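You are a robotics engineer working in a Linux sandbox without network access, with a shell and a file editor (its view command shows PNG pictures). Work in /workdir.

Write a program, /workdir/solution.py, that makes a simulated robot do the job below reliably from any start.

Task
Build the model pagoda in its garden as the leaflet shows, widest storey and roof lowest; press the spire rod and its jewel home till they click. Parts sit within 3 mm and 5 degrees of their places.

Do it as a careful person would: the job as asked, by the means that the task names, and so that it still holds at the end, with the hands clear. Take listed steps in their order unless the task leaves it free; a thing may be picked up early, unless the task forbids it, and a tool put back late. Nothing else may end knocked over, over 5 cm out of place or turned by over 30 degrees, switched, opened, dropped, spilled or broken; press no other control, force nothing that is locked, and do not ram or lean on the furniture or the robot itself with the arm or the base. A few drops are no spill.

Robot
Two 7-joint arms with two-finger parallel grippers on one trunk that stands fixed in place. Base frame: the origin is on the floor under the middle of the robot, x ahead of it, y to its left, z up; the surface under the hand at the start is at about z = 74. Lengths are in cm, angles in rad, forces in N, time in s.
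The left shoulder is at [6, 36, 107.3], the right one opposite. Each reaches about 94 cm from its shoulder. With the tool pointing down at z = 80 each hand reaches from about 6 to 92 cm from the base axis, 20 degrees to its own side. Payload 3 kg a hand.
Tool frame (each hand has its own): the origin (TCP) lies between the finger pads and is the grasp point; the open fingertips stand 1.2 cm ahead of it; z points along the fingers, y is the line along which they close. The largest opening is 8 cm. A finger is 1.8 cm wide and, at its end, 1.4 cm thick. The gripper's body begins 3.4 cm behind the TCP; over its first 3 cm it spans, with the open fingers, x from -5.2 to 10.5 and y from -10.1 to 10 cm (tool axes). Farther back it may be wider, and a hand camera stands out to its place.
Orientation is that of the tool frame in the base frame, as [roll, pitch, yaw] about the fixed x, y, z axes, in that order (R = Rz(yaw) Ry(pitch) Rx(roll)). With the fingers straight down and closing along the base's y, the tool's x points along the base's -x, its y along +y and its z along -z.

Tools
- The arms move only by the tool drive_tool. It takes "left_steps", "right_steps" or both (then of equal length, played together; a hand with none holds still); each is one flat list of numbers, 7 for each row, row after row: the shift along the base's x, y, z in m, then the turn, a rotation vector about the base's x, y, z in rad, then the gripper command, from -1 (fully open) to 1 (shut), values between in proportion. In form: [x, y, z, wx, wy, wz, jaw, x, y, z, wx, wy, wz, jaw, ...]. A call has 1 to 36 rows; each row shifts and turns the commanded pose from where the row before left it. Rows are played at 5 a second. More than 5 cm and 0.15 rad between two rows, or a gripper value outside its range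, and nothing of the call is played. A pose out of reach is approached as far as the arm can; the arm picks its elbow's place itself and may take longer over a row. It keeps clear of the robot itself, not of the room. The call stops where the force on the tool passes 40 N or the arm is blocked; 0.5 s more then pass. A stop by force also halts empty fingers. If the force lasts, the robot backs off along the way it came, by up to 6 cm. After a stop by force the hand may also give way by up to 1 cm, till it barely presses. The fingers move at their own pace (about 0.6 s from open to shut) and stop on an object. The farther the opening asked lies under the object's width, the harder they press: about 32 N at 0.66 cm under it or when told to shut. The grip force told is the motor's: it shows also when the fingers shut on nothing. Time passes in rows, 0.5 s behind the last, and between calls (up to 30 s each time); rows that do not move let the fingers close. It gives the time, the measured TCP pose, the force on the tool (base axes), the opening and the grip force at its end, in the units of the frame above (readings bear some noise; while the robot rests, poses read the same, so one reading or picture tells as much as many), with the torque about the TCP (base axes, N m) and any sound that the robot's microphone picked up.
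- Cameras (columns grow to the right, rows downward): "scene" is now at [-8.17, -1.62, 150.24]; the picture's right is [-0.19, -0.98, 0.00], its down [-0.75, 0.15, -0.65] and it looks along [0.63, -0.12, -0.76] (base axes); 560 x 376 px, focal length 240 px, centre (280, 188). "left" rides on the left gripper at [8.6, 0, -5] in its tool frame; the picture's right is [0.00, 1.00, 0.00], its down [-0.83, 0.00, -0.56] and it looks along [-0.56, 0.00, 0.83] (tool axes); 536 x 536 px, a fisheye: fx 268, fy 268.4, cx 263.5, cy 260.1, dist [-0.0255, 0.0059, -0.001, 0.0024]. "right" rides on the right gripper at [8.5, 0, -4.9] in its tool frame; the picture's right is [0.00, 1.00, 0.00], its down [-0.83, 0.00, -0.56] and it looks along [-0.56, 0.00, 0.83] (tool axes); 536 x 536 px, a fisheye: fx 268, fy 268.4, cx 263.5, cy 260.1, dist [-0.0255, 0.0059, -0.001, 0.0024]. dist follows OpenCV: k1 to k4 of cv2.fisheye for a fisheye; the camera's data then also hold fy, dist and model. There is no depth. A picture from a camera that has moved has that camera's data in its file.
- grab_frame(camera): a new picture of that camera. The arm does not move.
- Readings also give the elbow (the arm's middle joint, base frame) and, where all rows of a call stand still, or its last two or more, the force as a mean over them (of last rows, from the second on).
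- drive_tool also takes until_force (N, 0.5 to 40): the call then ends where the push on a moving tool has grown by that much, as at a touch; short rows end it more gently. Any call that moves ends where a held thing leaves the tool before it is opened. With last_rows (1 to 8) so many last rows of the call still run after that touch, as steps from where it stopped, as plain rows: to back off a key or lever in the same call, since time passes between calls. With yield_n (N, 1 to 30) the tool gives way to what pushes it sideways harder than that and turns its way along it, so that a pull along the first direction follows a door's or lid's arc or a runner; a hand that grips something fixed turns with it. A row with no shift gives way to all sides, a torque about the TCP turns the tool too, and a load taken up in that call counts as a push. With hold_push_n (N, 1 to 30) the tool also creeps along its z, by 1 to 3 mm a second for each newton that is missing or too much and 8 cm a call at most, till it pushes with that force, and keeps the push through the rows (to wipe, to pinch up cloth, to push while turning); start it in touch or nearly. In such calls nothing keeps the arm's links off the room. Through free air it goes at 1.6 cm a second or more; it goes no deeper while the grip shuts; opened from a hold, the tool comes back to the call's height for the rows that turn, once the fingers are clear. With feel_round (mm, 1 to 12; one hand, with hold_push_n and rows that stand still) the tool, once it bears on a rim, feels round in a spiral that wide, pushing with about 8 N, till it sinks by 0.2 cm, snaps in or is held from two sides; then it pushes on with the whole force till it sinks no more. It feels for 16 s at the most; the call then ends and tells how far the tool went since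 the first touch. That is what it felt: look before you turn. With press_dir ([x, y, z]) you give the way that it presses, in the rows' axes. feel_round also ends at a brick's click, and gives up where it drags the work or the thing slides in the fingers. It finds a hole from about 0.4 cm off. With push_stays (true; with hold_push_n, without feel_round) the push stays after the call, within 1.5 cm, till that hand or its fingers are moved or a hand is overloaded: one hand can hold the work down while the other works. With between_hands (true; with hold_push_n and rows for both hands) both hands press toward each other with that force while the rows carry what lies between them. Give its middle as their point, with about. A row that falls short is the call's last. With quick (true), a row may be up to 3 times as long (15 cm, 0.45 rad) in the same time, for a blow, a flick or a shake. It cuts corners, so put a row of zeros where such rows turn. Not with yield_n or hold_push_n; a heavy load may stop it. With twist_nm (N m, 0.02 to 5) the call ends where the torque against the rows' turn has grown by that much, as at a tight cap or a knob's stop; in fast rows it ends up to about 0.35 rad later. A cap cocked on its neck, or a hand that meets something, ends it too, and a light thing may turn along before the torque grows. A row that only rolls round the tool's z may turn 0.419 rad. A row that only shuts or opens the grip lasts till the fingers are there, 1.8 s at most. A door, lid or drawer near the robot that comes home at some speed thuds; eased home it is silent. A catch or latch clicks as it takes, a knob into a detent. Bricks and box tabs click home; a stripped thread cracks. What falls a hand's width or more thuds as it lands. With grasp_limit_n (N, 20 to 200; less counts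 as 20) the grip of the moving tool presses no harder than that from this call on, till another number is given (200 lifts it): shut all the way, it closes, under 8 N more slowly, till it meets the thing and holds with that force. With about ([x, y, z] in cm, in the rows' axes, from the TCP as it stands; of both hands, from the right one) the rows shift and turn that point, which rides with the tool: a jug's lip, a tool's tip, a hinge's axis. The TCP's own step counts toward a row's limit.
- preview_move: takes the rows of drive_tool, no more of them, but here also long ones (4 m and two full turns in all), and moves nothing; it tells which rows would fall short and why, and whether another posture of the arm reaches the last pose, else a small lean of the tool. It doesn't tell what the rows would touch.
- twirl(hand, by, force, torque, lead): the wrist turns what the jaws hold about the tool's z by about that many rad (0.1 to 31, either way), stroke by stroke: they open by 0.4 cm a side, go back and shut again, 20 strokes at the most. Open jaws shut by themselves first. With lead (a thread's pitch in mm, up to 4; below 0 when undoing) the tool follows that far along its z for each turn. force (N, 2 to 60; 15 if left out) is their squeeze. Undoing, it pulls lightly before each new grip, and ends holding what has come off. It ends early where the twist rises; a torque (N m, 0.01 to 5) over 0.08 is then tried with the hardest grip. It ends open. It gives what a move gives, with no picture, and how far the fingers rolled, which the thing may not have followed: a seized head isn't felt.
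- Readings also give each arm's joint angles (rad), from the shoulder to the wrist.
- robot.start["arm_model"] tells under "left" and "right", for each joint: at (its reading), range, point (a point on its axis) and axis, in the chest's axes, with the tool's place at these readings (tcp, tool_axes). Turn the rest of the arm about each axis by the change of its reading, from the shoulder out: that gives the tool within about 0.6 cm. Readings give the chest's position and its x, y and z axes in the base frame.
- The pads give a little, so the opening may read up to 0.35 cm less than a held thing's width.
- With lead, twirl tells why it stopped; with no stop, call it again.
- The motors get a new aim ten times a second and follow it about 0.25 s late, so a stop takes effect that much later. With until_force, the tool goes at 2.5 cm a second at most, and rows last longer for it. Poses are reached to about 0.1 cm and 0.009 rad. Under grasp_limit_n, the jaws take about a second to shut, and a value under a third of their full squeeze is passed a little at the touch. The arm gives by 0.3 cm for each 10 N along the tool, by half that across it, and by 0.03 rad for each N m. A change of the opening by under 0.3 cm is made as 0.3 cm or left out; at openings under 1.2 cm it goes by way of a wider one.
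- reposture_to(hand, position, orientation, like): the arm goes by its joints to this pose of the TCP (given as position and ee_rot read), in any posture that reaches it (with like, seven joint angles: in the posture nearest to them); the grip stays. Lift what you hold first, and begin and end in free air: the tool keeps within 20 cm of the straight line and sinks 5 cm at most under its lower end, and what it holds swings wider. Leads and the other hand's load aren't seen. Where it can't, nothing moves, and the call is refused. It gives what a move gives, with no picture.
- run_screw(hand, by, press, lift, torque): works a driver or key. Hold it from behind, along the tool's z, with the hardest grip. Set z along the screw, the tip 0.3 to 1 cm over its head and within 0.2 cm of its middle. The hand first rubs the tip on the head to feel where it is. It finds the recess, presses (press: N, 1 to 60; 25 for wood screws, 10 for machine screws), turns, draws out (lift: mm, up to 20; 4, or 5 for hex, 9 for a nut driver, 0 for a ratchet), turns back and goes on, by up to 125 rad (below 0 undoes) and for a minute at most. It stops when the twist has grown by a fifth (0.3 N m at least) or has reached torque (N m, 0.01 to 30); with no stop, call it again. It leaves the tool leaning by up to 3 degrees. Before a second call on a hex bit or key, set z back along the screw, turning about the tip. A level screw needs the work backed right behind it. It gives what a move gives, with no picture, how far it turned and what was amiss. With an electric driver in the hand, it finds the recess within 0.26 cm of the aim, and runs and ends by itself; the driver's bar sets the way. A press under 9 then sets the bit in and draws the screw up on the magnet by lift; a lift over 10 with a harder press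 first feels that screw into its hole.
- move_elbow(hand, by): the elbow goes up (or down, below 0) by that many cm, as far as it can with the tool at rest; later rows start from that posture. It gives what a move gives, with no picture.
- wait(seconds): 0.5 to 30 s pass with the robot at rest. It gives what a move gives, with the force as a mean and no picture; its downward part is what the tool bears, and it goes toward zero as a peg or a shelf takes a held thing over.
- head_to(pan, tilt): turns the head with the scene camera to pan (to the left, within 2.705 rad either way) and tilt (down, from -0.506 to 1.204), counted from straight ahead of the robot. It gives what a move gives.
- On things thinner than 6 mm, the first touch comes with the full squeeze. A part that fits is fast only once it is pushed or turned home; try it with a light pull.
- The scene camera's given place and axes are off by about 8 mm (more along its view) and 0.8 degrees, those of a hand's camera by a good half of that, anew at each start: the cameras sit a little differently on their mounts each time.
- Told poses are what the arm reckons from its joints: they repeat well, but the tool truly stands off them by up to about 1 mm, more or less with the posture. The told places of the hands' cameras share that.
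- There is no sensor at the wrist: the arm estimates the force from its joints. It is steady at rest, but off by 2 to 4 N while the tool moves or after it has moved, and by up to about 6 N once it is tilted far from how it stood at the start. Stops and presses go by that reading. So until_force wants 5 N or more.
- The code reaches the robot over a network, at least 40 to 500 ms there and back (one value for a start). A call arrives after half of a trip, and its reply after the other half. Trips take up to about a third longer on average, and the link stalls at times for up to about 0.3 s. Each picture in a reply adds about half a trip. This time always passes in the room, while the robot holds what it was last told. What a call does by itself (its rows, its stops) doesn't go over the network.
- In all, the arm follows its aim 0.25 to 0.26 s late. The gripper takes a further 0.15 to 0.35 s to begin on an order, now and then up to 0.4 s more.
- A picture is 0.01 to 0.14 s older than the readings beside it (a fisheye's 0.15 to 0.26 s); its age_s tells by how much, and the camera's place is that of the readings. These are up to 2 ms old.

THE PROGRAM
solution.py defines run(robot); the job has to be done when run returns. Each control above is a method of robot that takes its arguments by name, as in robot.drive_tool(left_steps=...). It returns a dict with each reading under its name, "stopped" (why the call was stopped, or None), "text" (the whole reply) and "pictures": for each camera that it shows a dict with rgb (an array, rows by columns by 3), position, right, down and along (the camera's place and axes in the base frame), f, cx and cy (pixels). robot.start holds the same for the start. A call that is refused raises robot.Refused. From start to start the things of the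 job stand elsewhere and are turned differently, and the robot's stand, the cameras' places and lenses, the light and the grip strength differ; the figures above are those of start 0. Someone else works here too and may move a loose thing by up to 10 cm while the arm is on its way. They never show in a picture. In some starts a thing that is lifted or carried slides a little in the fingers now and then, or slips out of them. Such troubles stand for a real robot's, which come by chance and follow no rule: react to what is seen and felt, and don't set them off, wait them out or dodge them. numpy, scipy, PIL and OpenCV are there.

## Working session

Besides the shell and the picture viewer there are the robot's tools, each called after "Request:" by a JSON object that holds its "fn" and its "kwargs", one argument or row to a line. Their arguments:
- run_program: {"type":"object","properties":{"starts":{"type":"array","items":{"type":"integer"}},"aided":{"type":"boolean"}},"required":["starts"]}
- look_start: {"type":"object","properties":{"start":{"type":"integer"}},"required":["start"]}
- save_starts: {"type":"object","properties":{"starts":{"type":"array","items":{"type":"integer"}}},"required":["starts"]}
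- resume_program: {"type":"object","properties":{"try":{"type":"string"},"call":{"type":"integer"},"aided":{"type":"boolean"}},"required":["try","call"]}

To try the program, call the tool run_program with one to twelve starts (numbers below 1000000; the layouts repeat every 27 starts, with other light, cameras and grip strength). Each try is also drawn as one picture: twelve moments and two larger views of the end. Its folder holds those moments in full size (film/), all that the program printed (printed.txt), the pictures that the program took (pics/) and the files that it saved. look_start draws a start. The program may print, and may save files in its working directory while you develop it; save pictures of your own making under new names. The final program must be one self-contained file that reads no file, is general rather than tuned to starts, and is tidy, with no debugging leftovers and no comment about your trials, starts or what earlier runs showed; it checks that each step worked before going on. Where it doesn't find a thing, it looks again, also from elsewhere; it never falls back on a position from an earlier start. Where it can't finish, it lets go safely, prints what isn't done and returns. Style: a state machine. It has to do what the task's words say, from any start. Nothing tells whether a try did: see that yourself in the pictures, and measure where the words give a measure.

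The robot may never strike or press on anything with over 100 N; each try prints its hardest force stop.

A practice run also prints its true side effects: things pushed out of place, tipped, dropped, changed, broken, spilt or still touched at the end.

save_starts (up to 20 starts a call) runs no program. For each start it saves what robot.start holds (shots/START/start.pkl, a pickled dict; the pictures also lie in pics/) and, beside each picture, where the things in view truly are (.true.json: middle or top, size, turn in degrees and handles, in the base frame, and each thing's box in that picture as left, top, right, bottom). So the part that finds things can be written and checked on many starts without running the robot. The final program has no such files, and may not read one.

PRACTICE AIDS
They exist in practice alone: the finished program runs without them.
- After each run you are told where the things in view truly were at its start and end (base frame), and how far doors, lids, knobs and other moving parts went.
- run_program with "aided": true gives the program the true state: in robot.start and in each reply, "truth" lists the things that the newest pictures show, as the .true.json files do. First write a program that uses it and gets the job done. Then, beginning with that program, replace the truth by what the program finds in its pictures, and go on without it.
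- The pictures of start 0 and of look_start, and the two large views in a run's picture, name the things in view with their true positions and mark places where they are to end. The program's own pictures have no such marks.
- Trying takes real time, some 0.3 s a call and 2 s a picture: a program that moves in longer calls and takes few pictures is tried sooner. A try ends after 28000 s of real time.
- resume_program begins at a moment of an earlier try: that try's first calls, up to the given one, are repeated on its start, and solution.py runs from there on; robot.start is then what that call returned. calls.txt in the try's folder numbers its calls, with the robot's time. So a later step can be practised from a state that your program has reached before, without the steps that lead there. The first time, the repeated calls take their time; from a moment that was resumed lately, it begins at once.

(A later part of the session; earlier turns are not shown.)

Request:
{"fn": "run_program", "kwargs": {
  "starts": [0,1,2,3,4,5,6,7,9]
}}

```text
start 0: the program ran to its end; ended at 122 s after 65 calls; force stops 0; side effects: none; picture: runs/018_start0/film.png
truly, at the start (base frame, cm): widest pagoda storey middle [38.0, -6.1, 75.1], turned -60.0 degrees; widest pagoda roof middle [54.4, -52.7, 75.4], turned 132.0 degrees; wide pagoda storey middle [53.2, 12.2, 75.1], turned 80.0 degrees; wide pagoda roof middle [72.1, -36.2, 75.4], turned -94.0 degrees; middling pagoda storey middle [82.5, -1.4, 75.1], turned -162.0 degrees; middling pagoda roof middle [39.4, -27.3, 75.4], turned 137.0 degrees; narrow pagoda storey middle [43.1, 22.6, 75.1], turned 98.0 degrees; narrow pagoda roof middle [73.4, -50.4, 75.4], turned -96.0 degrees; narrowest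 pagoda storey middle [66.8, 17.1, 75.1], turned -120.0 degrees; narrowest pagoda roof middle [79.7, -13.4, 76.0], turned -82.0 degrees; model lantern middle [38.1, 14.2, 76.3], turned 138.0 degrees; model lantern middle [46.8, 13.4, 76.3], turned 79.0 degrees; model tree middle [88.1, 20.0, 78.1], turned 175.0 degrees; model stair middle [67.6, 31.2, 75.0], turned 125.0 degrees; spire dome middle [79.3, 19.4, 74.6], turned 86.0 degrees; ring stack middle [68.3, 8.8, 75.7], turned 55.0 degrees
truly, at the end (base frame, cm): widest pagoda storey middle [38.0, -6.1, 75.1], turned -60.0 degrees; widest pagoda roof middle [54.4, -52.7, 75.4], turned 132.0 degrees; wide pagoda storey middle [53.2, 12.2, 75.1], turned 80.0 degrees; wide pagoda roof middle [72.1, -36.2, 75.4], turned -94.0 degrees; middling pagoda storey middle [82.5, -1.4, 75.1], turned -162.0 degrees; middling pagoda roof middle [39.4, -27.3, 75.4], turned 137.0 degrees; narrow pagoda storey middle [43.1, 22.6, 75.1], turned 98.0 degrees; narrow pagoda roof middle [73.4, -50.4, 75.4], turned -96.0 degrees; narrowest pagoda storey middle [66.8, 17.1, 75.1], turned -120.0 degrees; narrowest pagoda roof middle [79.7, -13.4, 76.0], turned -82.0 degrees; model lantern middle [38.1, 14.2, 76.3], turned 138.0 degrees; model lantern middle [46.8, 13.4, 76.3], turned 79.0 degrees; model tree middle [88.1, 20.0, 78.1], turned 175.0 degrees; model stair middle [67.6, 31.2, 75.0], turned 125.0 degrees; spire dome middle [79.3, 19.4, 74.6], turned 86.0 degrees; ring stack middle [68.3, 8.8, 75.7], turned 55.0 degrees
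lacks ['widest storey', 'wide storey', 'middling storey', 'narrowest storey'] 40

start 1: the program ran to its end; ended at 90 s after 65 calls; force stops 0; side effects: none; picture: runs/018_start1/film.png
truly, at the start (base frame, cm): widest pagoda storey middle [82.5, -1.6, 75.1], turned 122.0 degrees; widest pagoda roof middle [49.1, -61.0, 75.4], turned 95.0 degrees; wide pagoda storey middle [42.8, 2.3, 75.1], turned 86.0 degrees; wide pagoda roof middle [80.2, -40.6, 75.4], turned -78.0 degrees; middling pagoda storey middle [83.9, 26.4, 75.1], turned -153.0 degrees; middling pagoda roof middle [57.3, -40.1, 75.4], turned 130.0 degrees; narrow pagoda storey middle [43.2, 22.4, 75.1], turned -151.0 degrees; narrow pagoda roof middle [76.1, -60.7, 75.4], turned -113.0 degrees; narrowest pagoda storey middle [55.7, 12.3, 75.1], turned 3.0 degrees; narrowest pagoda roof middle [80.6, -17.5, 76.0], turned 55.0 degrees; model lantern middle [58.5, 25.7, 76.3], turned 95.0 degrees; model lantern middle [80.8, 13.6, 76.3], turned -179.0 degrees; model tree middle [66.7, 3.2, 78.1], turned -35.0 degrees; model stair middle [49.8, 29.0, 75.0], turned -38.0 degrees; spire dome middle [55.8, 2.4, 74.6], turned 68.0 degrees; ring stack middle [63.2, 18.8, 75.7], turned -100.0 degrees
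truly, at the end (base frame, cm): widest pagoda storey middle [82.5, -1.6, 75.1], turned 122.0 degrees; widest pagoda roof middle [49.1, -61.0, 75.4], turned 95.0 degrees; wide pagoda storey middle [42.8, 2.3, 75.1], turned 86.0 degrees; wide pagoda roof middle [80.2, -40.6, 75.4], turned -78.0 degrees; middling pagoda storey middle [83.9, 26.4, 75.1], turned -153.0 degrees; middling pagoda roof middle [57.3, -40.1, 75.4], turned 130.0 degrees; narrow pagoda storey middle [43.2, 22.4, 75.1], turned -151.0 degrees; narrow pagoda roof middle [76.1, -60.7, 75.4], turned -113.0 degrees; narrowest pagoda storey middle [55.7, 12.3, 75.1], turned 3.0 degrees; narrowest pagoda roof middle [80.6, -17.5, 76.0], turned 55.0 degrees; model lantern middle [58.5, 25.7, 76.3], turned 95.0 degrees; model lantern middle [80.8, 13.6, 76.3], turned -179.0 degrees; model tree middle [66.7, 3.2, 78.1], turned -35.0 degrees; model stair middle [49.8, 29.0, 75.0], turned -38.0 degrees; spire dome middle [55.8, 2.4, 74.6], turned 68.0 degrees; ring stack middle [63.2, 18.8, 75.7], turned -100.0 degrees
lacks [] 38

start 2: the program ran to its end; ended at 95 s after 62 calls; force stops 0; side effects: none; picture: runs/018_start2/film.png
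truly, at the start (base frame, cm): widest pagoda storey middle [45.7, 14.1, 75.1], turned -38.0 degrees; widest pagoda roof middle [47.8, -62.0, 75.4], turned 176.0 degrees; wide pagoda storey middle [39.2, -12.8, 75.1], turned -119.0 degrees; wide pagoda roof middle [56.7, -45.2, 75.4], turned -159.0 degrees; middling pagoda storey middle [70.7, 24.5, 75.1], turned -84.0 degrees; middling pagoda roof middle [41.3, -27.6, 75.4], turned 15.0 degrees; narrow pagoda storey middle [49.1, -1.2, 75.1], turned -94.0 degrees; narrow pagoda roof middle [66.3, -61.0, 75.4], turned 168.0 degrees; narrowest pagoda storey middle [57.2, 1.2, 75.1], turned -61.0 degrees; narrowest pagoda roof middle [79.7, -32.7, 76.0], turned 66.0 degrees; model lantern middle [80.2, 4.4, 76.3], turned -45.0 degrees; model lantern middle [85.0, 12.9, 76.3], turned 29.0 degrees; model tree middle [58.6, 9.4, 78.1], turned 29.0 degrees; model stair middle [65.1, -4.6, 75.0], turned -84.0 degrees; spire dome middle [59.3, -4.8, 74.6], turned -124.0 degrees; ring stack middle [60.8, 21.8, 75.7], turned 142.0 degrees
truly, at the end (base frame, cm): widest pagoda storey middle [45.7, 14.1, 75.1], turned -38.0 degrees; widest pagoda roof middle [47.8, -62.0, 75.4], turned 176.0 degrees; wide pagoda storey middle [39.2, -12.8, 75.1], turned -119.0 degrees; wide pagoda roof middle [56.7, -45.2, 75.4], turned -159.0 degrees; middling pagoda storey middle [70.7, 24.5, 75.1], turned -84.0 degrees; middling pagoda roof middle [41.3, -27.6, 75.4], turned 15.0 degrees; narrow pagoda storey middle [49.1, -1.2, 75.1], turned -94.0 degrees; narrow pagoda roof middle [66.3, -61.0, 75.4], turned 168.0 degrees; narrowest pagoda storey middle [57.2, 1.2, 75.1], turned -61.0 degrees; narrowest pagoda roof middle [79.7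, -32.7, 76.0], turned 66.0 degrees; model lantern middle [80.2, 4.4, 76.3], turned -45.0 degrees; model lantern middle [85.0, 12.9, 76.3], turned 29.0 degrees; model tree middle [58.6, 9.4, 78.1], turned 29.0 degrees; model stair middle [65.1, -4.6, 75.0], turned -84.0 degrees; spire dome middle [59.3, -4.8, 74.6], turned -124.0 degrees; ring stack middle [60.8, 21.8, 75.7], turned 142.0 degrees
lacks [] 41

start 3: the program ran to its end; ended at 92 s after 56 calls; force stops 0; side effects: none; picture: runs/018_start3/film.png
truly, at the start (base frame, cm): widest pagoda storey middle [36.5, -4.8, 75.1], turned -158.0 degrees; widest pagoda roof middle [59.2, -67.5, 75.4], turned 136.0 degrees; wide pagoda storey middle [41.0, -15.4, 75.1], turned -59.0 degrees; wide pagoda roof middle [78.6, -46.8, 75.4], turned 73.0 degrees; middling pagoda storey middle [65.9, 21.7, 75.1], turned 69.0 degrees; middling pagoda roof middle [39.7, -38.2, 75.4], turned -87.0 degrees; narrow pagoda storey middle [86.3, 4.5, 75.1], turned -110.0 degrees; narrow pagoda roof middle [74.4, -60.6, 75.4], turned -179.0 degrees; narrowest pagoda storey middle [82.5, -20.8, 75.1], turned 117.0 degrees; narrowest pagoda roof middle [77.7, -31.5, 76.0], turned -64.0 degrees; model lantern middle [84.2, -1.7, 76.3], turned -61.0 degrees; model lantern middle [80.8, -8.9, 76.3], turned 51.0 degrees; model tree middle [44.2, 7.1, 78.1], turned -23.0 degrees; model stair middle [56.5, 7.1, 75.0], turned -1.0 degrees; spire dome middle [53.0, -3.3, 74.6], turned 47.0 degrees; ring stack middle [44.7, -27.7, 75.7], turned 104.0 degrees
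truly, at the end (base frame, cm): widest pagoda storey middle [36.5, -4.8, 75.1], turned -158.0 degrees; widest pagoda roof middle [59.2, -67.5, 75.4], turned 136.0 degrees; wide pagoda storey middle [41.0, -15.4, 75.1], turned -59.0 degrees; wide pagoda roof middle [78.6, -46.8, 75.4], turned 73.0 degrees; middling pagoda storey middle [65.9, 21.7, 75.1], turned 69.0 degrees; middling pagoda roof middle [39.7, -38.2, 75.4], turned -87.0 degrees; narrow pagoda storey middle [86.3, 4.5, 75.1], turned -110.0 degrees; narrow pagoda roof middle [74.4, -60.6, 75.4], turned -179.0 degrees; narrowest pagoda storey middle [82.5, -20.8, 75.1], turned 117.0 degrees; narrowest pagoda roof middle [77.7, -31.5, 76.0], turned -64.0 degrees; model lantern middle [84.2, -1.7, 76.3], turned -61.0 degrees; model lantern middle [80.8, -8.9, 76.3], turned 51.0 degrees; model tree middle [44.2, 7.1, 78.1], turned -23.0 degrees; model stair middle [56.5, 7.1, 75.0], turned -1.0 degrees; spire dome middle [53.0, -3.3, 74.6], turned 47.0 degrees; ring stack middle [44.7, -27.7, 75.7], turned 104.0 degrees
lacks [] 39

start 4: the program ran to its end; ended at 88 s after 65 calls; force stops 0; side effects: none; picture: runs/018_start4/film.png
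truly, at the start (base frame, cm): widest pagoda storey middle [39.0, -14.4, 75.1], turned -138.0 degrees; widest pagoda roof middle [51.6, -50.8, 75.4], turned -148.0 degrees; wide pagoda storey middle [66.4, 25.3, 75.1], turned 156.0 degrees; wide pagoda roof middle [80.7, -36.7, 75.4], turned 12.0 degrees; middling pagoda storey middle [82.7, 6.0, 75.1], turned -129.0 degrees; middling pagoda roof middle [60.3, -33.5, 75.4], turned -170.0 degrees; narrow pagoda storey middle [48.2, -8.9, 75.1], turned -175.0 degrees; narrow pagoda roof middle [75.9, -59.6, 75.4], turned 43.0 degrees; narrowest pagoda storey middle [65.3, 1.4, 75.1], turned 122.0 degrees; narrowest pagoda roof middle [74.9, -14.4, 76.0], turned -97.0 degrees; model lantern middle [54.6, 6.6, 76.3], turned 38.0 degrees; model lantern middle [66.8, 18.0, 76.3], turned -175.0 degrees; model tree middle [39.8, 27.0, 78.1], turned 126.0 degrees; model stair middle [57.7, 15.0, 75.0], turned -25.0 degrees; spire dome middle [84.0, -0.5, 74.6], turned 58.0 degrees; ring stack middle [83.0, -22.0, 75.7], turned -88.0 degrees
truly, at the end (base frame, cm): widest pagoda storey middle [39.0, -14.4, 75.1], turned -138.0 degrees; widest pagoda roof middle [51.6, -50.8, 75.4], turned -148.0 degrees; wide pagoda storey middle [66.4, 25.3, 75.1], turned 156.0 degrees; wide pagoda roof middle [80.7, -36.7, 75.4], turned 12.0 degrees; middling pagoda storey middle [82.7, 6.0, 75.1], turned -129.0 degrees; middling pagoda roof middle [60.3, -33.5, 75.4], turned -170.0 degrees; narrow pagoda storey middle [48.2, -8.9, 75.1], turned -175.0 degrees; narrow pagoda roof middle [75.9, -59.6, 75.4], turned 43.0 degrees; narrowest pagoda storey middle [65.3, 1.4, 75.1], turned 122.0 degrees; narrowest pagoda roof middle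 [74.9, -14.4, 76.0], turned -97.0 degrees; model lantern middle [54.6, 6.6, 76.3], turned 38.0 degrees; model lantern middle [66.8, 18.0, 76.3], turned -175.0 degrees; model tree middle [39.8, 27.0, 78.1], turned 126.0 degrees; model stair middle [57.7, 15.0, 75.0], turned -25.0 degrees; spire dome middle [84.0, -0.5, 74.6], turned 58.0 degrees; ring stack middle [83.0, -22.0, 75.7], turned -88.0 degrees
lacks ['ring stack', 'jewel'] 43

start 5: the program ran to its end; ended at 101 s after 65 calls; force stops 0; side effects: none; picture: runs/018_start5/film.png
truly, at the start (base frame, cm): widest pagoda storey middle [49.8, 1.1, 75.1], turned 89.0 degrees; widest pagoda roof middle [46.1, -49.2, 75.4], turned 170.0 degrees; wide pagoda storey middle [59.9, 1.6, 75.1], turned 15.0 degrees; wide pagoda roof middle [61.5, -35.9, 75.4], turned 3.0 degrees; middling pagoda storey middle [41.1, 8.0, 75.1], turned 93.0 degrees; middling pagoda roof middle [44.2, -26.5, 75.4], turned -90.0 degrees; narrow pagoda storey middle [58.9, 31.1, 75.1], turned 82.0 degrees; narrow pagoda roof middle [76.2, -50.4, 75.4], turned -146.0 degrees; narrowest pagoda storey middle [48.0, -8.6, 75.1], turned 167.0 degrees; narrowest pagoda roof middle [78.5, -11.4, 76.0], turned -88.0 degrees; model lantern middle [87.2, 1.8, 76.3], turned 2.0 degrees; model lantern middle [67.6, 2.3, 76.3], turned -128.0 degrees; model tree middle [82.2, 19.8, 78.1], turned -24.0 degrees; model stair middle [55.7, 14.7, 75.0], turned -141.0 degrees; spire dome middle [60.5, 8.4, 74.6], turned 112.0 degrees; ring stack middle [49.1, 21.7, 75.7], turned -170.0 degrees
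truly, at the end (base frame, cm): widest pagoda storey middle [49.8, 1.1, 75.1], turned 89.0 degrees; widest pagoda roof middle [46.1, -49.2, 75.4], turned 170.0 degrees; wide pagoda storey middle [59.9, 1.6, 75.1], turned 15.0 degrees; wide pagoda roof middle [61.5, -35.9, 75.4], turned 3.0 degrees; middling pagoda storey middle [41.1, 8.0, 75.1], turned 93.0 degrees; middling pagoda roof middle [44.2, -26.5, 75.4], turned -90.0 degrees; narrow pagoda storey middle [58.9, 31.1, 75.1], turned 82.0 degrees; narrow pagoda roof middle [76.2, -50.4, 75.4], turned -146.0 degrees; narrowest pagoda storey middle [48.0, -8.6, 75.1], turned 167.0 degrees; narrowest pagoda roof middle [78.5, -11.4, 76.0], turned -88.0 degrees; model lantern middle [87.2, 1.8, 76.3], turned 2.0 degrees; model lantern middle [67.6, 2.3, 76.3], turned -128.0 degrees; model tree middle [82.2, 19.8, 78.1], turned -24.0 degrees; model stair middle [55.7, 14.7, 75.0], turned -141.0 degrees; spire dome middle [60.5, 8.4, 74.6], turned 112.0 degrees; ring stack middle [49.1, 21.7, 75.7], turned -170.0 degrees
lacks [] 42

start 6: the program ran to its end; ended at 78 s after 56 calls; force stops 0; side effects: none; picture: runs/018_start6/film.png
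truly, at the start (base frame, cm): widest pagoda storey middle [57.0, 1.5, 75.1], turned 34.0 degrees; widest pagoda roof middle [46.4, -64.9, 75.4], turned 90.0 degrees; wide pagoda storey middle [45.6, -11.0, 75.1], turned -36.0 degrees; wide pagoda roof middle [66.8, -47.6, 75.4], turned -85.0 degrees; middling pagoda storey middle [34.3, -5.5, 75.1], turned -128.0 degrees; middling pagoda roof middle [38.7, -38.9, 75.4], turned 68.0 degrees; narrow pagoda storey middle [50.9, 18.8, 75.1], turned -5.0 degrees; narrow pagoda roof middle [66.6, -69.0, 75.4], turned -79.0 degrees; narrowest pagoda storey middle [83.4, -11.8, 75.1], turned 78.0 degrees; narrowest pagoda roof middle [75.1, -33.1, 76.0], turned -88.0 degrees; model lantern middle [64.2, -5.1, 76.3], turned -141.0 degrees; model lantern middle [68.0, 7.6, 76.3], turned -176.0 degrees; model tree middle [86.9, 7.2, 78.1], turned -75.0 degrees; model stair middle [56.7, -9.0, 75.0], turned 23.0 degrees; spire dome middle [46.2, -27.9, 74.6], turned 178.0 degrees; ring stack middle [44.5, -20.4, 75.7], turned -1.0 degrees
truly, at the end (base frame, cm): widest pagoda storey middle [57.0, 1.5, 75.1], turned 34.0 degrees; widest pagoda roof middle [46.4, -64.9, 75.4], turned 90.0 degrees; wide pagoda storey middle [45.6, -11.0, 75.1], turned -36.0 degrees; wide pagoda roof middle [66.8, -47.6, 75.4], turned -85.0 degrees; middling pagoda storey middle [34.3, -5.5, 75.1], turned -128.0 degrees; middling pagoda roof middle [38.7, -38.9, 75.4], turned 68.0 degrees; narrow pagoda storey middle [50.9, 18.8, 75.1], turned -5.0 degrees; narrow pagoda roof middle [66.6, -69.0, 75.4], turned -79.0 degrees; narrowest pagoda storey middle [83.4, -11.8, 75.1], turned 78.0 degrees; narrowest pagoda roof middle [75.1, -33.1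, 76.0], turned -88.0 degrees; model lantern middle [64.2, -5.1, 76.3], turned -141.0 degrees; model lantern middle [68.0, 7.6, 76.3], turned -176.0 degrees; model tree middle [86.9, 7.2, 78.1], turned -75.0 degrees; model stair middle [56.7, -9.0, 75.0], turned 23.0 degrees; spire dome middle [46.2, -27.9, 74.6], turned 178.0 degrees; ring stack middle [44.5, -20.4, 75.7], turned -1.0 degrees
lacks [] 35

start 7: the program ran to its end; ended at 89 s after 65 calls; force stops 0; side effects: none; picture: runs/018_start7/film.png
truly, at the start (base frame, cm): widest pagoda storey middle [55.7, 3.8, 75.1], turned -162.0 degrees; widest pagoda roof middle [53.9, -60.3, 75.4], turned 113.0 degrees; wide pagoda storey middle [80.2, -12.2, 75.1], turned -78.0 degrees; wide pagoda roof middle [77.0, -38.3, 75.4], turned 91.0 degrees; middling pagoda storey middle [72.1, 23.5, 75.1], turned 175.0 degrees; middling pagoda roof middle [60.0, -37.7, 75.4], turned 75.0 degrees; narrow pagoda storey middle [45.5, 11.4, 75.1], turned 138.0 degrees; narrow pagoda roof middle [76.0, -56.5, 75.4], turned -22.0 degrees; narrowest pagoda storey middle [65.8, 4.1, 75.1], turned -10.0 degrees; narrowest pagoda roof middle [80.3, -23.7, 76.0], turned -43.0 degrees; model lantern middle [34.3, 10.3, 76.3], turned -112.0 degrees; model lantern middle [61.5, 22.9, 76.3], turned 25.0 degrees; model tree middle [60.2, 13.2, 78.1], turned 125.0 degrees; model stair middle [71.4, 10.3, 75.0], turned -73.0 degrees; spire dome middle [49.0, 1.5, 74.6], turned 125.0 degrees; ring stack middle [80.6, 25.2, 75.7], turned -50.0 degrees
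truly, at the end (base frame, cm): widest pagoda storey middle [55.7, 3.8, 75.1], turned -162.0 degrees; widest pagoda roof middle [53.9, -60.3, 75.4], turned 113.0 degrees; wide pagoda storey middle [80.2, -12.2, 75.1], turned -78.0 degrees; wide pagoda roof middle [77.0, -38.3, 75.4], turned 91.0 degrees; middling pagoda storey middle [72.1, 23.5, 75.1], turned 175.0 degrees; middling pagoda roof middle [60.0, -37.7, 75.4], turned 75.0 degrees; narrow pagoda storey middle [45.5, 11.4, 75.1], turned 138.0 degrees; narrow pagoda roof middle [76.0, -56.5, 75.4], turned -22.0 degrees; narrowest pagoda storey middle [65.8, 4.1, 75.1], turned -10.0 degrees; narrowest pagoda roof middle [80.3, -23.7, 76.0], turned -43.0 degrees; model lantern middle [34.3, 10.3, 76.3], turned -112.0 degrees; model lantern middle [61.5, 22.9, 76.3], turned 25.0 degrees; model tree middle [60.2, 13.2, 78.1], turned 125.0 degrees; model stair middle [71.4, 10.3, 75.0], turned -73.0 degrees; spire dome middle [49.0, 1.5, 74.6], turned 125.0 degrees; ring stack middle [80.6, 25.2, 75.7], turned -50.0 degrees
lacks [] 38

start 9: the program ran to its end; ended at 88 s after 56 calls; force stops 0; side effects: none; picture: runs/018_start9/film.png
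truly, at the start (base frame, cm): widest pagoda storey middle [64.7, 21.4, 75.1], turned 162.0 degrees; widest pagoda roof middle [59.7, -62.1, 75.4], turned 76.0 degrees; wide pagoda storey middle [62.2, -8.1, 75.1], turned 161.0 degrees; wide pagoda roof middle [68.1, -44.4, 75.4], turned 103.0 degrees; middling pagoda storey middle [40.1, 4.4, 75.1], turned 108.0 degrees; middling pagoda roof middle [42.7, -37.2, 75.4], turned 162.0 degrees; narrow pagoda storey middle [54.2, 20.1, 75.1], turned 3.0 degrees; narrow pagoda roof middle [78.5, -60.8, 75.4], turned 151.0 degrees; narrowest pagoda storey middle [54.0, -7.8, 75.1], turned 90.0 degrees; narrowest pagoda roof middle [77.1, -26.4, 76.0], turned -78.0 degrees; model lantern middle [58.0, 2.4, 76.3], turned 85.0 degrees; model lantern middle [66.6, -0.6, 76.3], turned 149.0 degrees; model tree middle [86.2, -0.7, 78.1], turned -138.0 degrees; model stair middle [86.8, 12.6, 75.0], turned 96.0 degrees; spire dome middle [83.2, -13.9, 74.6], turned 162.0 degrees; ring stack middle [63.0, 10.9, 75.7], turned -22.0 degrees
truly, at the end (base frame, cm): widest pagoda storey middle [64.7, 21.4, 75.1], turned 162.0 degrees; widest pagoda roof middle [59.7, -62.1, 75.4], turned 76.0 degrees; wide pagoda storey middle [62.2, -8.1, 75.1], turned 161.0 degrees; wide pagoda roof middle [68.1, -44.4, 75.4], turned 103.0 degrees; middling pagoda storey middle [40.1, 4.4, 75.1], turned 108.0 degrees; middling pagoda roof middle [42.7, -37.2, 75.4], turned 162.0 degrees; narrow pagoda storey middle [54.2, 20.1, 75.1], turned 3.0 degrees; narrow pagoda roof middle [78.5, -60.8, 75.4], turned 151.0 degrees; narrowest pagoda storey middle [54.0, -7.8, 75.1], turned 90.0 degrees; narrowest pagoda roof middle [77.1, -26.4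, 76.0], turned -78.0 degrees; model lantern middle [58.0, 2.4, 76.3], turned 85.0 degrees; model lantern middle [66.6, -0.6, 76.3], turned 149.0 degrees; model tree middle [86.2, -0.7, 78.1], turned -138.0 degrees; model stair middle [86.8, 12.6, 75.0], turned 96.0 degrees; spire dome middle [83.2, -13.9, 74.6], turned 162.0 degrees; ring stack middle [63.0, 10.9, 75.7], turned -22.0 degrees
lacks [] 37
```

```bash
cd /workdir && ls && wc -l src/*.py && cat src/1_geometry.py src/2_shapes.py
```

```text
__pycache__
build.sh
cal0.pkl
cal1.pkl
dbg.py
dev.py
explore1.py
f1.py
f2.py
f3.py
f4.py
f5.py
f6.py
f7.py
fitdev.py
garden27.pkl
k1.py
kin.py
pics
rec.py
runs
shots
sol.py
solution.py
src
start0
stats.py
truth27.pkl
v
vlib.py
  120 src/1_geometry.py
  316 src/2_shapes.py
  301 src/3_vision.py
  250 src/4_arms.py
  232 src/5_scene.py
  183 src/6_plans.py
   66 src/7_states.py
 1468 total
"""Builds the model pagoda in its garden with two arms and their hand cameras.

Lengths are in cm, angles in rad. A pose is a 4x4 matrix in the base frame.
"""
from dataclasses import dataclass
from functools import cached_property, lru_cache
from itertools import product

import cv2
import numpy as np
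from scipy.spatial import ConvexHull
from scipy.spatial.transform import Rotation

TABLE = 74.0
WORK_AREA = ((20.0, -82.0), (99.0, 52.0))
DEGREE = np.pi / 180
QUARTER = np.pi / 2


# ---------------------------------------------------------------- geometry

def frame(shift=(0, 0, 0), turn=(0, 0, 0)):
    """The pose with this origin and this rotation vector."""
    pose = np.eye(4)
    pose[:3, :3] = cv2.Rodrigues(np.array(turn, float))[0]
    pose[:3, 3] = shift
    return pose


def yawed(angle):
    return frame(turn=(0, 0, angle))


def pitched(angle):
    return frame(turn=(0, angle, 0))


def lifted(height):
    return frame((0, 0, height))


def inverse(pose):
    return np.linalg.inv(pose)


def placed(pose, points):
    return np.asarray(points, float) @ pose[:3, :3].T + pose[:3, 3]


def length(vectors):
    return np.sqrt(np.einsum("...i,...i", vectors, vectors))


def unit(vectors):
    return vectors / np.maximum(length(vectors), 1e-9)[..., None]


def turn_between(start, end):
    """The rotation vector, in base axes, that turns one pose into the other."""
    return Rotation.from_matrix(end[:3, :3] @ start[:3, :3].T).as_rotvec()


def turn_onto(start, end):
    """The rotation vector that lays one unit vector onto another."""
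    axis = np.cross(start, end)
    return unit(axis) * np.arctan2(length(axis), np.dot(start, end))


def turned_about(point, turn):
    return frame(point, turn) @ frame(-np.asarray(point))


def wrapped(angle, period=2 * np.pi):
    return (angle + period / 2) % period - period / 2


def lean(pose):
    """How far the pose's z is from straight up."""
    return np.arccos(np.clip(pose[2, 2], -1, 1))


def pointing(position, yaw=0.0, tilt=0.0):
    """A tool pose: fingers down, then tilted away from the camera's side, then turned."""
    return frame(position, (0, 0, yaw)) @ pitched(np.pi - tilt)


def swing_and_yaw(tool):
    swing = turn_onto(np.array([0, 0, -1.0]), tool[:3, 2])
    level = frame(turn=-swing) @ tool
    return swing, np.arctan2(-level[0, 1], level[1, 1])


def shares(distance, angle, stride):
    """Progress after each row of a move, gentler at both ends."""
    count = int(np.ceil(max(distance / stride, angle / 0.12))) + 1
    steps = np.ones(count)
    steps[[0, -1]] = 0.5
    return np.cumsum(steps) / steps.sum()


def straight(start, end, stride):
    """Poses along the direct way between two poses."""
    shift, turn = end[:3, 3] - start[:3, 3], turn_between(start, end)
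    return [frame(start[:3, 3] + s * shift, s * turn) @ frame(-start[:3, 3]) @ start
            for s in shares(length(shift), length(turn), stride)]


def sweep(start, end, spin, stride):
    """Poses between two tool poses, turning the way round that is nearest to spin."""
    (swing, yaw), (end_swing, end_yaw) = swing_and_yaw(start), swing_and_yaw(end)
    spin += wrapped(end_yaw - yaw - spin)
    shift, tip = end[:3, 3] - start[:3, 3], end_swing - swing
    return [frame(start[:3, 3] + s * shift, swing + s * tip) @ pointing((0, 0, 0), yaw + s * spin)
            for s in shares(length(shift), abs(spin) + length(tip), stride)]


def box_corners(low, high):
    return np.array(list(product(*zip(low, high))), float)


# ---------------------------------------------------------------- shapes of the parts

PLAIN, RED, GOLD, WOOD, GREEN, SLATE, STONE, BROWN, UNSEEN = range(9)


def square(half, z, deep=None, x=0.0, y=0.0):
    """Corners of a level rectangle that spans half each way in x, and deep in y."""
    return np.array([[1, 1, 0], [-1, 1, 0], [-1, -1, 0], [1, -1, 0]]) * (half, deep or half, 0) + (x, y, z)


def circle(radius, z, count=16):
    angles = np.arange(count) * 2 * np.pi / count
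    return np.c_[radius * np.cos(angles), radius * np.sin(angles), np.full(count, z)]


class Shape:
    """Coloured convex solids, with sample points along the edges that show in pictures."""

    def __init__(self, spacing=0.3):
        self.spacing = spacing
        self.planes, self.colours, self.corners = [], [], []
        self.edges, self.flanks = [], []

    def solid(self, colour, *loops):
        self.corners.append(np.vstack(loops))
        self.planes.append(np.unique(ConvexHull(self.corners[-1]).equations.round(5), axis=0))
        self.colours.append(colour)

    def edge(self, start, end, facing=(0, 0, 0)):
        """A sharp edge; with facing, one that counts only when seen from that side."""
        start, run = np.array(start, float), np.subtract(end, start)
        count = max(1, int(length(run) / self.spacing) - 1)
        self.edges += [(start + run * (i + 1) / (count + 1), unit(run), facing) for i in range(count)]

    def loop(self, corners):
        for start, end in zip(corners, np.roll(corners, -1, 0)):
            self.edge(start, end)

    def block(self, colour, lower, upper, foot=True):
        self.solid(colour, lower, upper)
        for corners in [upper] + [lower] * foot:
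            self.loop(corners)
        if upper[0, 2] - lower[0, 2] > 0.45:
            for start, end in zip(lower, upper):
                self.edge(start, end)

    def peg(self, colour, half, top, chamfer):
        self.solid(colour, square(half - chamfer, 0), square(half, chamfer), square(half, top))
        self.loop(square(half - chamfer / 2, chamfer / 2))
        for start, end in zip(square(half, chamfer), square(half, top)):
            self.edge(start, end)

    def rim(self, radius, z):
        points = circle(radius, z, max(10, int(22 * radius)))
        self.edges += [(point, (-point[1] / radius, point[0] / radius, 0), (0, 0, 0)) for point in points]

    def turned(self, colour, *profile):
        """A convex solid of revolution through these (radius, height) pairs."""
        self.solid(colour, *[circle(*point) for point in profile])
        for (r0, z0), (r1, z1) in zip(profile, profile[1:]):
            count = max(1, round(np.hypot(r1 - r0, z1 - z0) / 0.22))
            self.flanks += [(r0 + (r1 - r0) * s, z0 + (z1 - z0) * s, (r1 - r0) / (z1 - z0))
                            for s in (np.arange(count) + 0.5) / count]

    def finish(self):
        most = max(map(len, self.planes))
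        self.planes = np.array([np.resize(planes, (most, 4)) for planes in self.planes], np.float32)
        self.colours = np.array(self.colours)
        self.edges = np.array(self.edges, float).reshape(-1, 3, 3)
        self.flanks = np.array(self.flanks).reshape(-1, 3)
        self.corners = np.vstack(self.corners)
        self.low, self.high = self.corners.min(0), self.corners.max(0)
        self.middle = (self.low + self.high) / 2
        self.radius = length(self.corners - self.middle).max()
        return self

    def cast(self, origins, directions, shrink=0.0):
        """How far each ray goes to the shape (inf if it misses), and the colour it meets."""
        normals = self.planes[..., :3].reshape(-1, 3).T
        layout = (-1, *self.planes.shape[:2])
        out = (np.float32(origins) @ normals).reshape(layout) + self.planes[..., 3] + np.float32(shrink)
        rate = (np.float32(directions) @ normals).reshape(layout) + np.float32(1e-9)
        crossing = -out / rate
        enter = np.where(rate < 0, crossing, 0).max(2)
        enter[enter >= np.where(rate > 0, crossing, np.inf).min(2)] = np.inf
        return enter.min(1), self.colours[enter.argmin(1)]

    def outline(self, eye):
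        """Edge points and their tangents, with the contours of round solids as seen from eye."""
        points, tangents, facing = self.edges.transpose(1, 0, 2)
        shown = ((eye - points) * facing).sum(1) >= 0
        points, tangents = [points[shown]], [tangents[shown]]
        radius, z, slope = self.flanks.T
        cosine = (radius + slope * (eye[2] - z)) / np.hypot(*eye[:2])
        radius, z, slope, cosine = (values[abs(cosine) < 0.97] for values in (radius, z, slope, cosine))
        for side in (1, -1):
            angle = np.arctan2(eye[1], eye[0]) + side * np.arccos(cosine)
            points.append(np.c_[radius * np.cos(angle), radius * np.sin(angle), z])
            tangents.append(unit(np.c_[slope * np.cos(angle), slope * np.sin(angle), np.ones_like(z)]))
        return np.vstack(points), np.vstack(tangents)

    @cached_property
    def skin(self):
        """Points all over the surface, for keeping clear of it."""
        step = np.clip(self.radius / 16, 0.35, 1.2)
        points = [self.corners]
        for axis, side in product(range(3), (1, -1)):
            spans = [np.linspace(a + 0.02, b - 0.02, int((b - a) / step) + 2) for a, b in zip(self.low, self.high)]
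            spans[axis] = [-30.0 * side]
            origins = np.array(list(product(*spans)))
            direction = np.eye(3)[axis] * side
            depth = self.cast(origins, np.tile(direction, (len(origins), 1)))[0]
            points.append(origins[depth < 99] + depth[depth < 99, None] * direction)
        points = np.vstack(points)
        return points[np.unique((points / step).round(), axis=0, return_index=True)[1]]


LAWN = 1.58
STAIR_SEAT = (-2.816, 0.0, 0.6)
LANTERN_SEATS = [(-5.2, 4.5, LAWN - 0.89), (-5.2, -4.5, LAWN - 0.89)]
TREE_SEAT = (4.5, 8.4, LAWN - 0.87)
PAGODA_SEAT = (2.6, 0.0, 2.55)
STOREY_HEIGHT, PLUG_LENGTH, ROOF_DECK, CAP_TOP = 2.18, 0.72, 1.78, 4.06
ROD_LENGTH, ROD_DEPTH, DOME_HEIGHT, JEWEL_DEPTH = 6.8, 1.17, 1.21, 0.97


def garden_shape():
    shape = Shape(0.7)
    x, deck = PAGODA_SEAT[0], PAGODA_SEAT[2]
    shape.block(BROWN, square(7.91, 0.28, 10.915), square(7.91, LAWN + 0.02, 10.915))
    shape.solid(GREEN, square(7.45, 1.0, 10.445), square(7.45, LAWN + 0.025, 10.445))
    shape.loop(square(7.45, LAWN + 0.02, 10.445))
    shape.block(STONE, square(3.986, LAWN + 0.02, x=x), square(3.986, deck, x=x))
    shape.block(WOOD, square(2.467, deck, x=x), square(2.467, 3.345, x=x))
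    shape.block(WOOD, square(2.467, 3.345, x=x), square(2.33, 3.587, x=x), foot=False)
    shape.solid(STONE, *[square(1.75, z, 1.5, -5.7) for z in (1.0, LAWN + 0.028)])
    shape.spacing = 0.3
    sockets = [(0.72, 0.72, seat) for seat in LANTERN_SEATS] + [(0.52, 0.52, TREE_SEAT), (1.123, 1.546, STAIR_SEAT)]
    for half, deep, (x, y, _) in sockets:
        shape.solid(UNSEEN, *[square(half, z, deep, x, y) for z in (1.0, LAWN + 0.028)])
        shape.loop(square(half, LAWN + 0.02, deep, x, y))
    return shape.finish()


def leaflet_shape():
    shape = Shape(1.2)

    def sheet(left, right, low, high, front):
        return placed(pitched(0.6), [(-front, y, z) for y, z in [(left, low), (right, low), (right, high), (left, high)]])

    for colour, bounds, front in [(PLAIN, (20.85, -20.85, 1.0, 30.5), 0), (GREEN, (-10.55, -19.45, 2.3, 9.0), 0.01),
                                  (SLATE, (-12.75, -17.35, 4.4, 8.9), 0.02)]:
        shape.solid(colour, sheet(*bounds, front), sheet(*bounds, -0.8))
        shape.loop(sheet(*bounds, front))
        shape.spacing = 0.5
    for bounds in (10.05, 0, 1.8, 28.7), (20.15, -10.05, 10.5, 19.6):
        shape.loop(sheet(*bounds, 0))
    return shape.finish()


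def rack_shape():
    shape = Shape(0.7)
    shape.block(WOOD, square(13.25, 0, 2.6), square(13.25, 1.5, 2.6))
    return shape.finish()


def storey_shape(half):
    shape = Shape()
    for k in range(4):
        shape.solid(RED, *[placed(yawed(k * QUARTER), square(0.2, z, half, half - 0.2)) for z in (0, STOREY_HEIGHT)])
    for size, z in product((half, half - 0.39), (0, STOREY_HEIGHT)):
        shape.loop(square(size, z))
    for corner in square(half, 0):
        shape.edge(corner, corner + (0, 0, STOREY_HEIGHT))
    return shape.finish()


def roof_shape(half, plug, capped):
    shape = Shape(0.4)
    shape.peg(WOOD, plug, PLUG_LENGTH, 0.14)
    shape.solid(SLATE, square(half - 0.03, 0.8), square(half - 0.03, 0.92), square(half - 1.2, 1.1))
    along = np.linspace(-0.92, 0.92, 18)
    for k, (z, rise, side) in product(range(4), [(0.78, 0.05, 1), (0.93, 0.2, -1)]):
        eave = placed(yawed(k * QUARTER), np.c_[np.full(18, half), along * half, z + rise * along ** 2])
        for start, end in zip(eave, eave[1:]):
            shape.edge(start, end, side * yawed(k * QUARTER)[:3, 0])
    if capped:
        shape.solid(SLATE, square(half - 1.2, 1.1), square(1.1, 2.7))
        shape.spacing = 0.25
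        shape.block(GOLD, square(1.106, 2.71), square(1.106, CAP_TOP))
        shape.loop(square(0.32, CAP_TOP))
    else:
        boss = plug - 0.24
        shape.solid(SLATE, square(half - 1.2, 1.1), square(boss + 0.6, ROOF_DECK))
        shape.block(WOOD, square(boss, ROOF_DECK), square(boss, 2.65))
        shape.block(WOOD, square(boss, 2.65), square(boss - 0.1, 2.9), foot=False)
    return shape.finish()


def lantern_shape():
    shape = Shape(0.25)
    shape.peg(STONE, 0.69, 0.89, 0.1)
    shape.block(STONE, square(1.0, 0.89), square(1.0, 1.19))
    shape.solid(STONE, square(1.0, 1.19), square(0.5, 1.45))
    shape.block(STONE, square(0.5, 1.45), square(0.5, 2.5), foot=False)
    shape.block(STONE, square(0.8, 2.5), square(0.8, 3.78))
    shape.block(STONE, square(1.15, 3.78), square(1.15, 4.0))
    shape.block(STONE, square(1.15, 4.0), square(0.17, 4.74), foot=False)
    for k in range(4):
        shape.loop(placed(yawed(k * QUARTER) @ frame((0.8, 0, 3.17), (0, QUARTER, 0)), square(0.37, 0, 0.41)))
    return shape.finish()


def stair_shape():
    shape = Shape(0.25)
    steps = [(-1.1, 1.3), (-0.37, 1.63), (0.35, 1.96)]
    for front, top in steps:
        shape.solid(STONE, *[square((1.1 - front) / 2, z, 1.49, (1.1 + front) / 2) for z in (0, top)])
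    profile = [(-1.1, 0), steps[0], (-0.37, 1.3), steps[1], (0.35, 1.63), steps[2], (1.1, 1.96), (1.1, 0)]
    for x, z in profile:
        shape.edge((x, -1.49, z), (x, 1.49, z))
    for y in (-1.49, 1.49):
        shape.loop(np.array([(x, y, z) for x, z in profile]))
    return shape.finish()


def tree_shape():
    shape = Shape(0.17)
    shape.peg(BROWN, 0.5, 0.87, 0.1)
    shape.turned(BROWN, (0.48, 1.3), (0.44, 3.05))
    for colour, foot, head in [(BROWN, (0.82, 0.87), (0.48, 1.3)), (GREEN, (1.68, 3.05), (0.96, 4.67)),
                               (GREEN, (1.38, 4.67), (0.8, 6.18)), (GREEN, (0.985, 6.18), (0.08, 8.31))]:
        shape.turned(colour, foot, head)
        shape.rim(*foot)
    return shape.finish()


def gold_shape(profile, rims):
    shape = Shape()
    shape.turned(GOLD, *profile)
    for rim in rims:
        shape.rim(*rim)
    return shape.finish()


@dataclass(eq=False)
class Kind:
    """A kind of thing, the ways it can rest, and where fingers may take it."""
    name: str
    shape: Shape
    colour: int
    fold: int                # how many turns about its axis look alike; 0 if it is round
    widths: tuple = ()       # width between the pads, closing along its y and, if it differs, along its x
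    floors: tuple = ()       # the height on it down to which the fingers reach, likewise
    shifts: tuple = (0,)     # how far off its axis the pads may lie
    tips: tuple = (0,)       # angles of its axis from upright at which it can rest
    count: int = 1

    def rest(self, tip, x, y, yaw, ground=TABLE):
        """Its pose when it rests with its middle over this spot."""
        turn = yawed(yaw) @ pitched(tip)
        middle = placed(turn, self.shape.middle)
        return frame((x - middle[0], y - middle[1], ground - placed(turn, self.shape.corners)[:, 2].min())) @ turn

    @property
    def sides(self):
        """From how many sides it can be gripped."""
        return 4 if self.fold and self is not TREE else 24


SIZES = ("widest", "wide", "middling", "narrow", "narrowest")
HALVES = (2.9, 2.65, 2.4, 2.15, 1.9)
GARDEN = Kind("garden", garden_shape(), GREEN, 1)
RACK = Kind("rack", rack_shape(), WOOD, 2)
LEAFLET = Kind("leaflet", leaflet_shape(), GREEN, 1)
STOREYS = [Kind(size + " storey", storey_shape(half), RED, 4, (2 * half,), (0.55,), (0, half - 0.9))
           for size, half in zip(SIZES, HALVES)]
ROOFS = [Kind(size + " roof", roof_shape(half + 2.82, half - 0.435, False), SLATE, 4, (2 * half - 1.37,), (1.92,))
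         for size, half in zip(SIZES, HALVES[:4])]
ROOFS.append(Kind("narrowest roof", roof_shape(4.72, 1.465, True), SLATE, 4, (2.2,), (2.85,)))
TREE = Kind("tree", tree_shape(), GREEN, 4, (2.7,), (3.92,), (0, 0.3), (0, 1.88))
LANTERN = Kind("lantern", lantern_shape(), STONE, 4, (2.3,), (3.05,), (0, 0.3, 0.6), (0, 1.52), count=2)
STAIR = Kind("stair", stair_shape(), STONE, 1, (3.0, 2.2), (1.12, 0.25), (0, 0.25, 0.6))
ROD = Kind("rod", gold_shape([(0.28, 0), (0.28, ROD_LENGTH)], [(0.24, 0), (0.24, ROD_LENGTH)]),
           GOLD, 0, (0.58,), (3.0,), (0, 1.0), (0, QUARTER))
DOME = Kind("dome", gold_shape([(1.04, 0), (1.04, 0.3), (0.97, 0.65), (0.72, 0.97), (0.45, DOME_HEIGHT)],
                               [(1.04, 0), (0.32, 0), (0.32, DOME_HEIGHT)]), GOLD, 0, (2.08,), (0.13,))
RINGS = Kind("ring stack", gold_shape([(0.84, 0), (0.84, 3.4)], [(0.84, 0), (0.84, 3.4), (0.33, 0), (0.33, 3.4)]),
             GOLD, 0, (1.7,), (1.1,), (0, 0.5, 0.8), (0, QUARTER))
JEWEL = Kind("jewel", gold_shape([(0.62, 0), (0.78, 0.3), (0.78, 1.2), (0.44, 1.75), (0.04, 2.25)],
                                 [(0.62, 0), (0.3, 0)]), GOLD, 0, (1.56,), (0.14,), (0, 0.55, 0.8), (0, QUARTER))
PARTS = [*ROOFS, *STOREYS, TREE, LANTERN, STAIR, ROD, DOME, RINGS, JEWEL]


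@dataclass(eq=False)
class Body:
    """One thing in the room."""
    kind: Kind
    pose: np.ndarray
    quality: float = 0.0
    held: bool = False
    built: bool = False

    @property
    def shape(self):
        return self.kind.shape

    @property
    def middle(self):
        return placed(self.pose, self.shape.middle)

    def spheres(self):
        points = placed(self.pose, self.shape.skin)
        return np.c_[points, np.zeros(len(points))]
```

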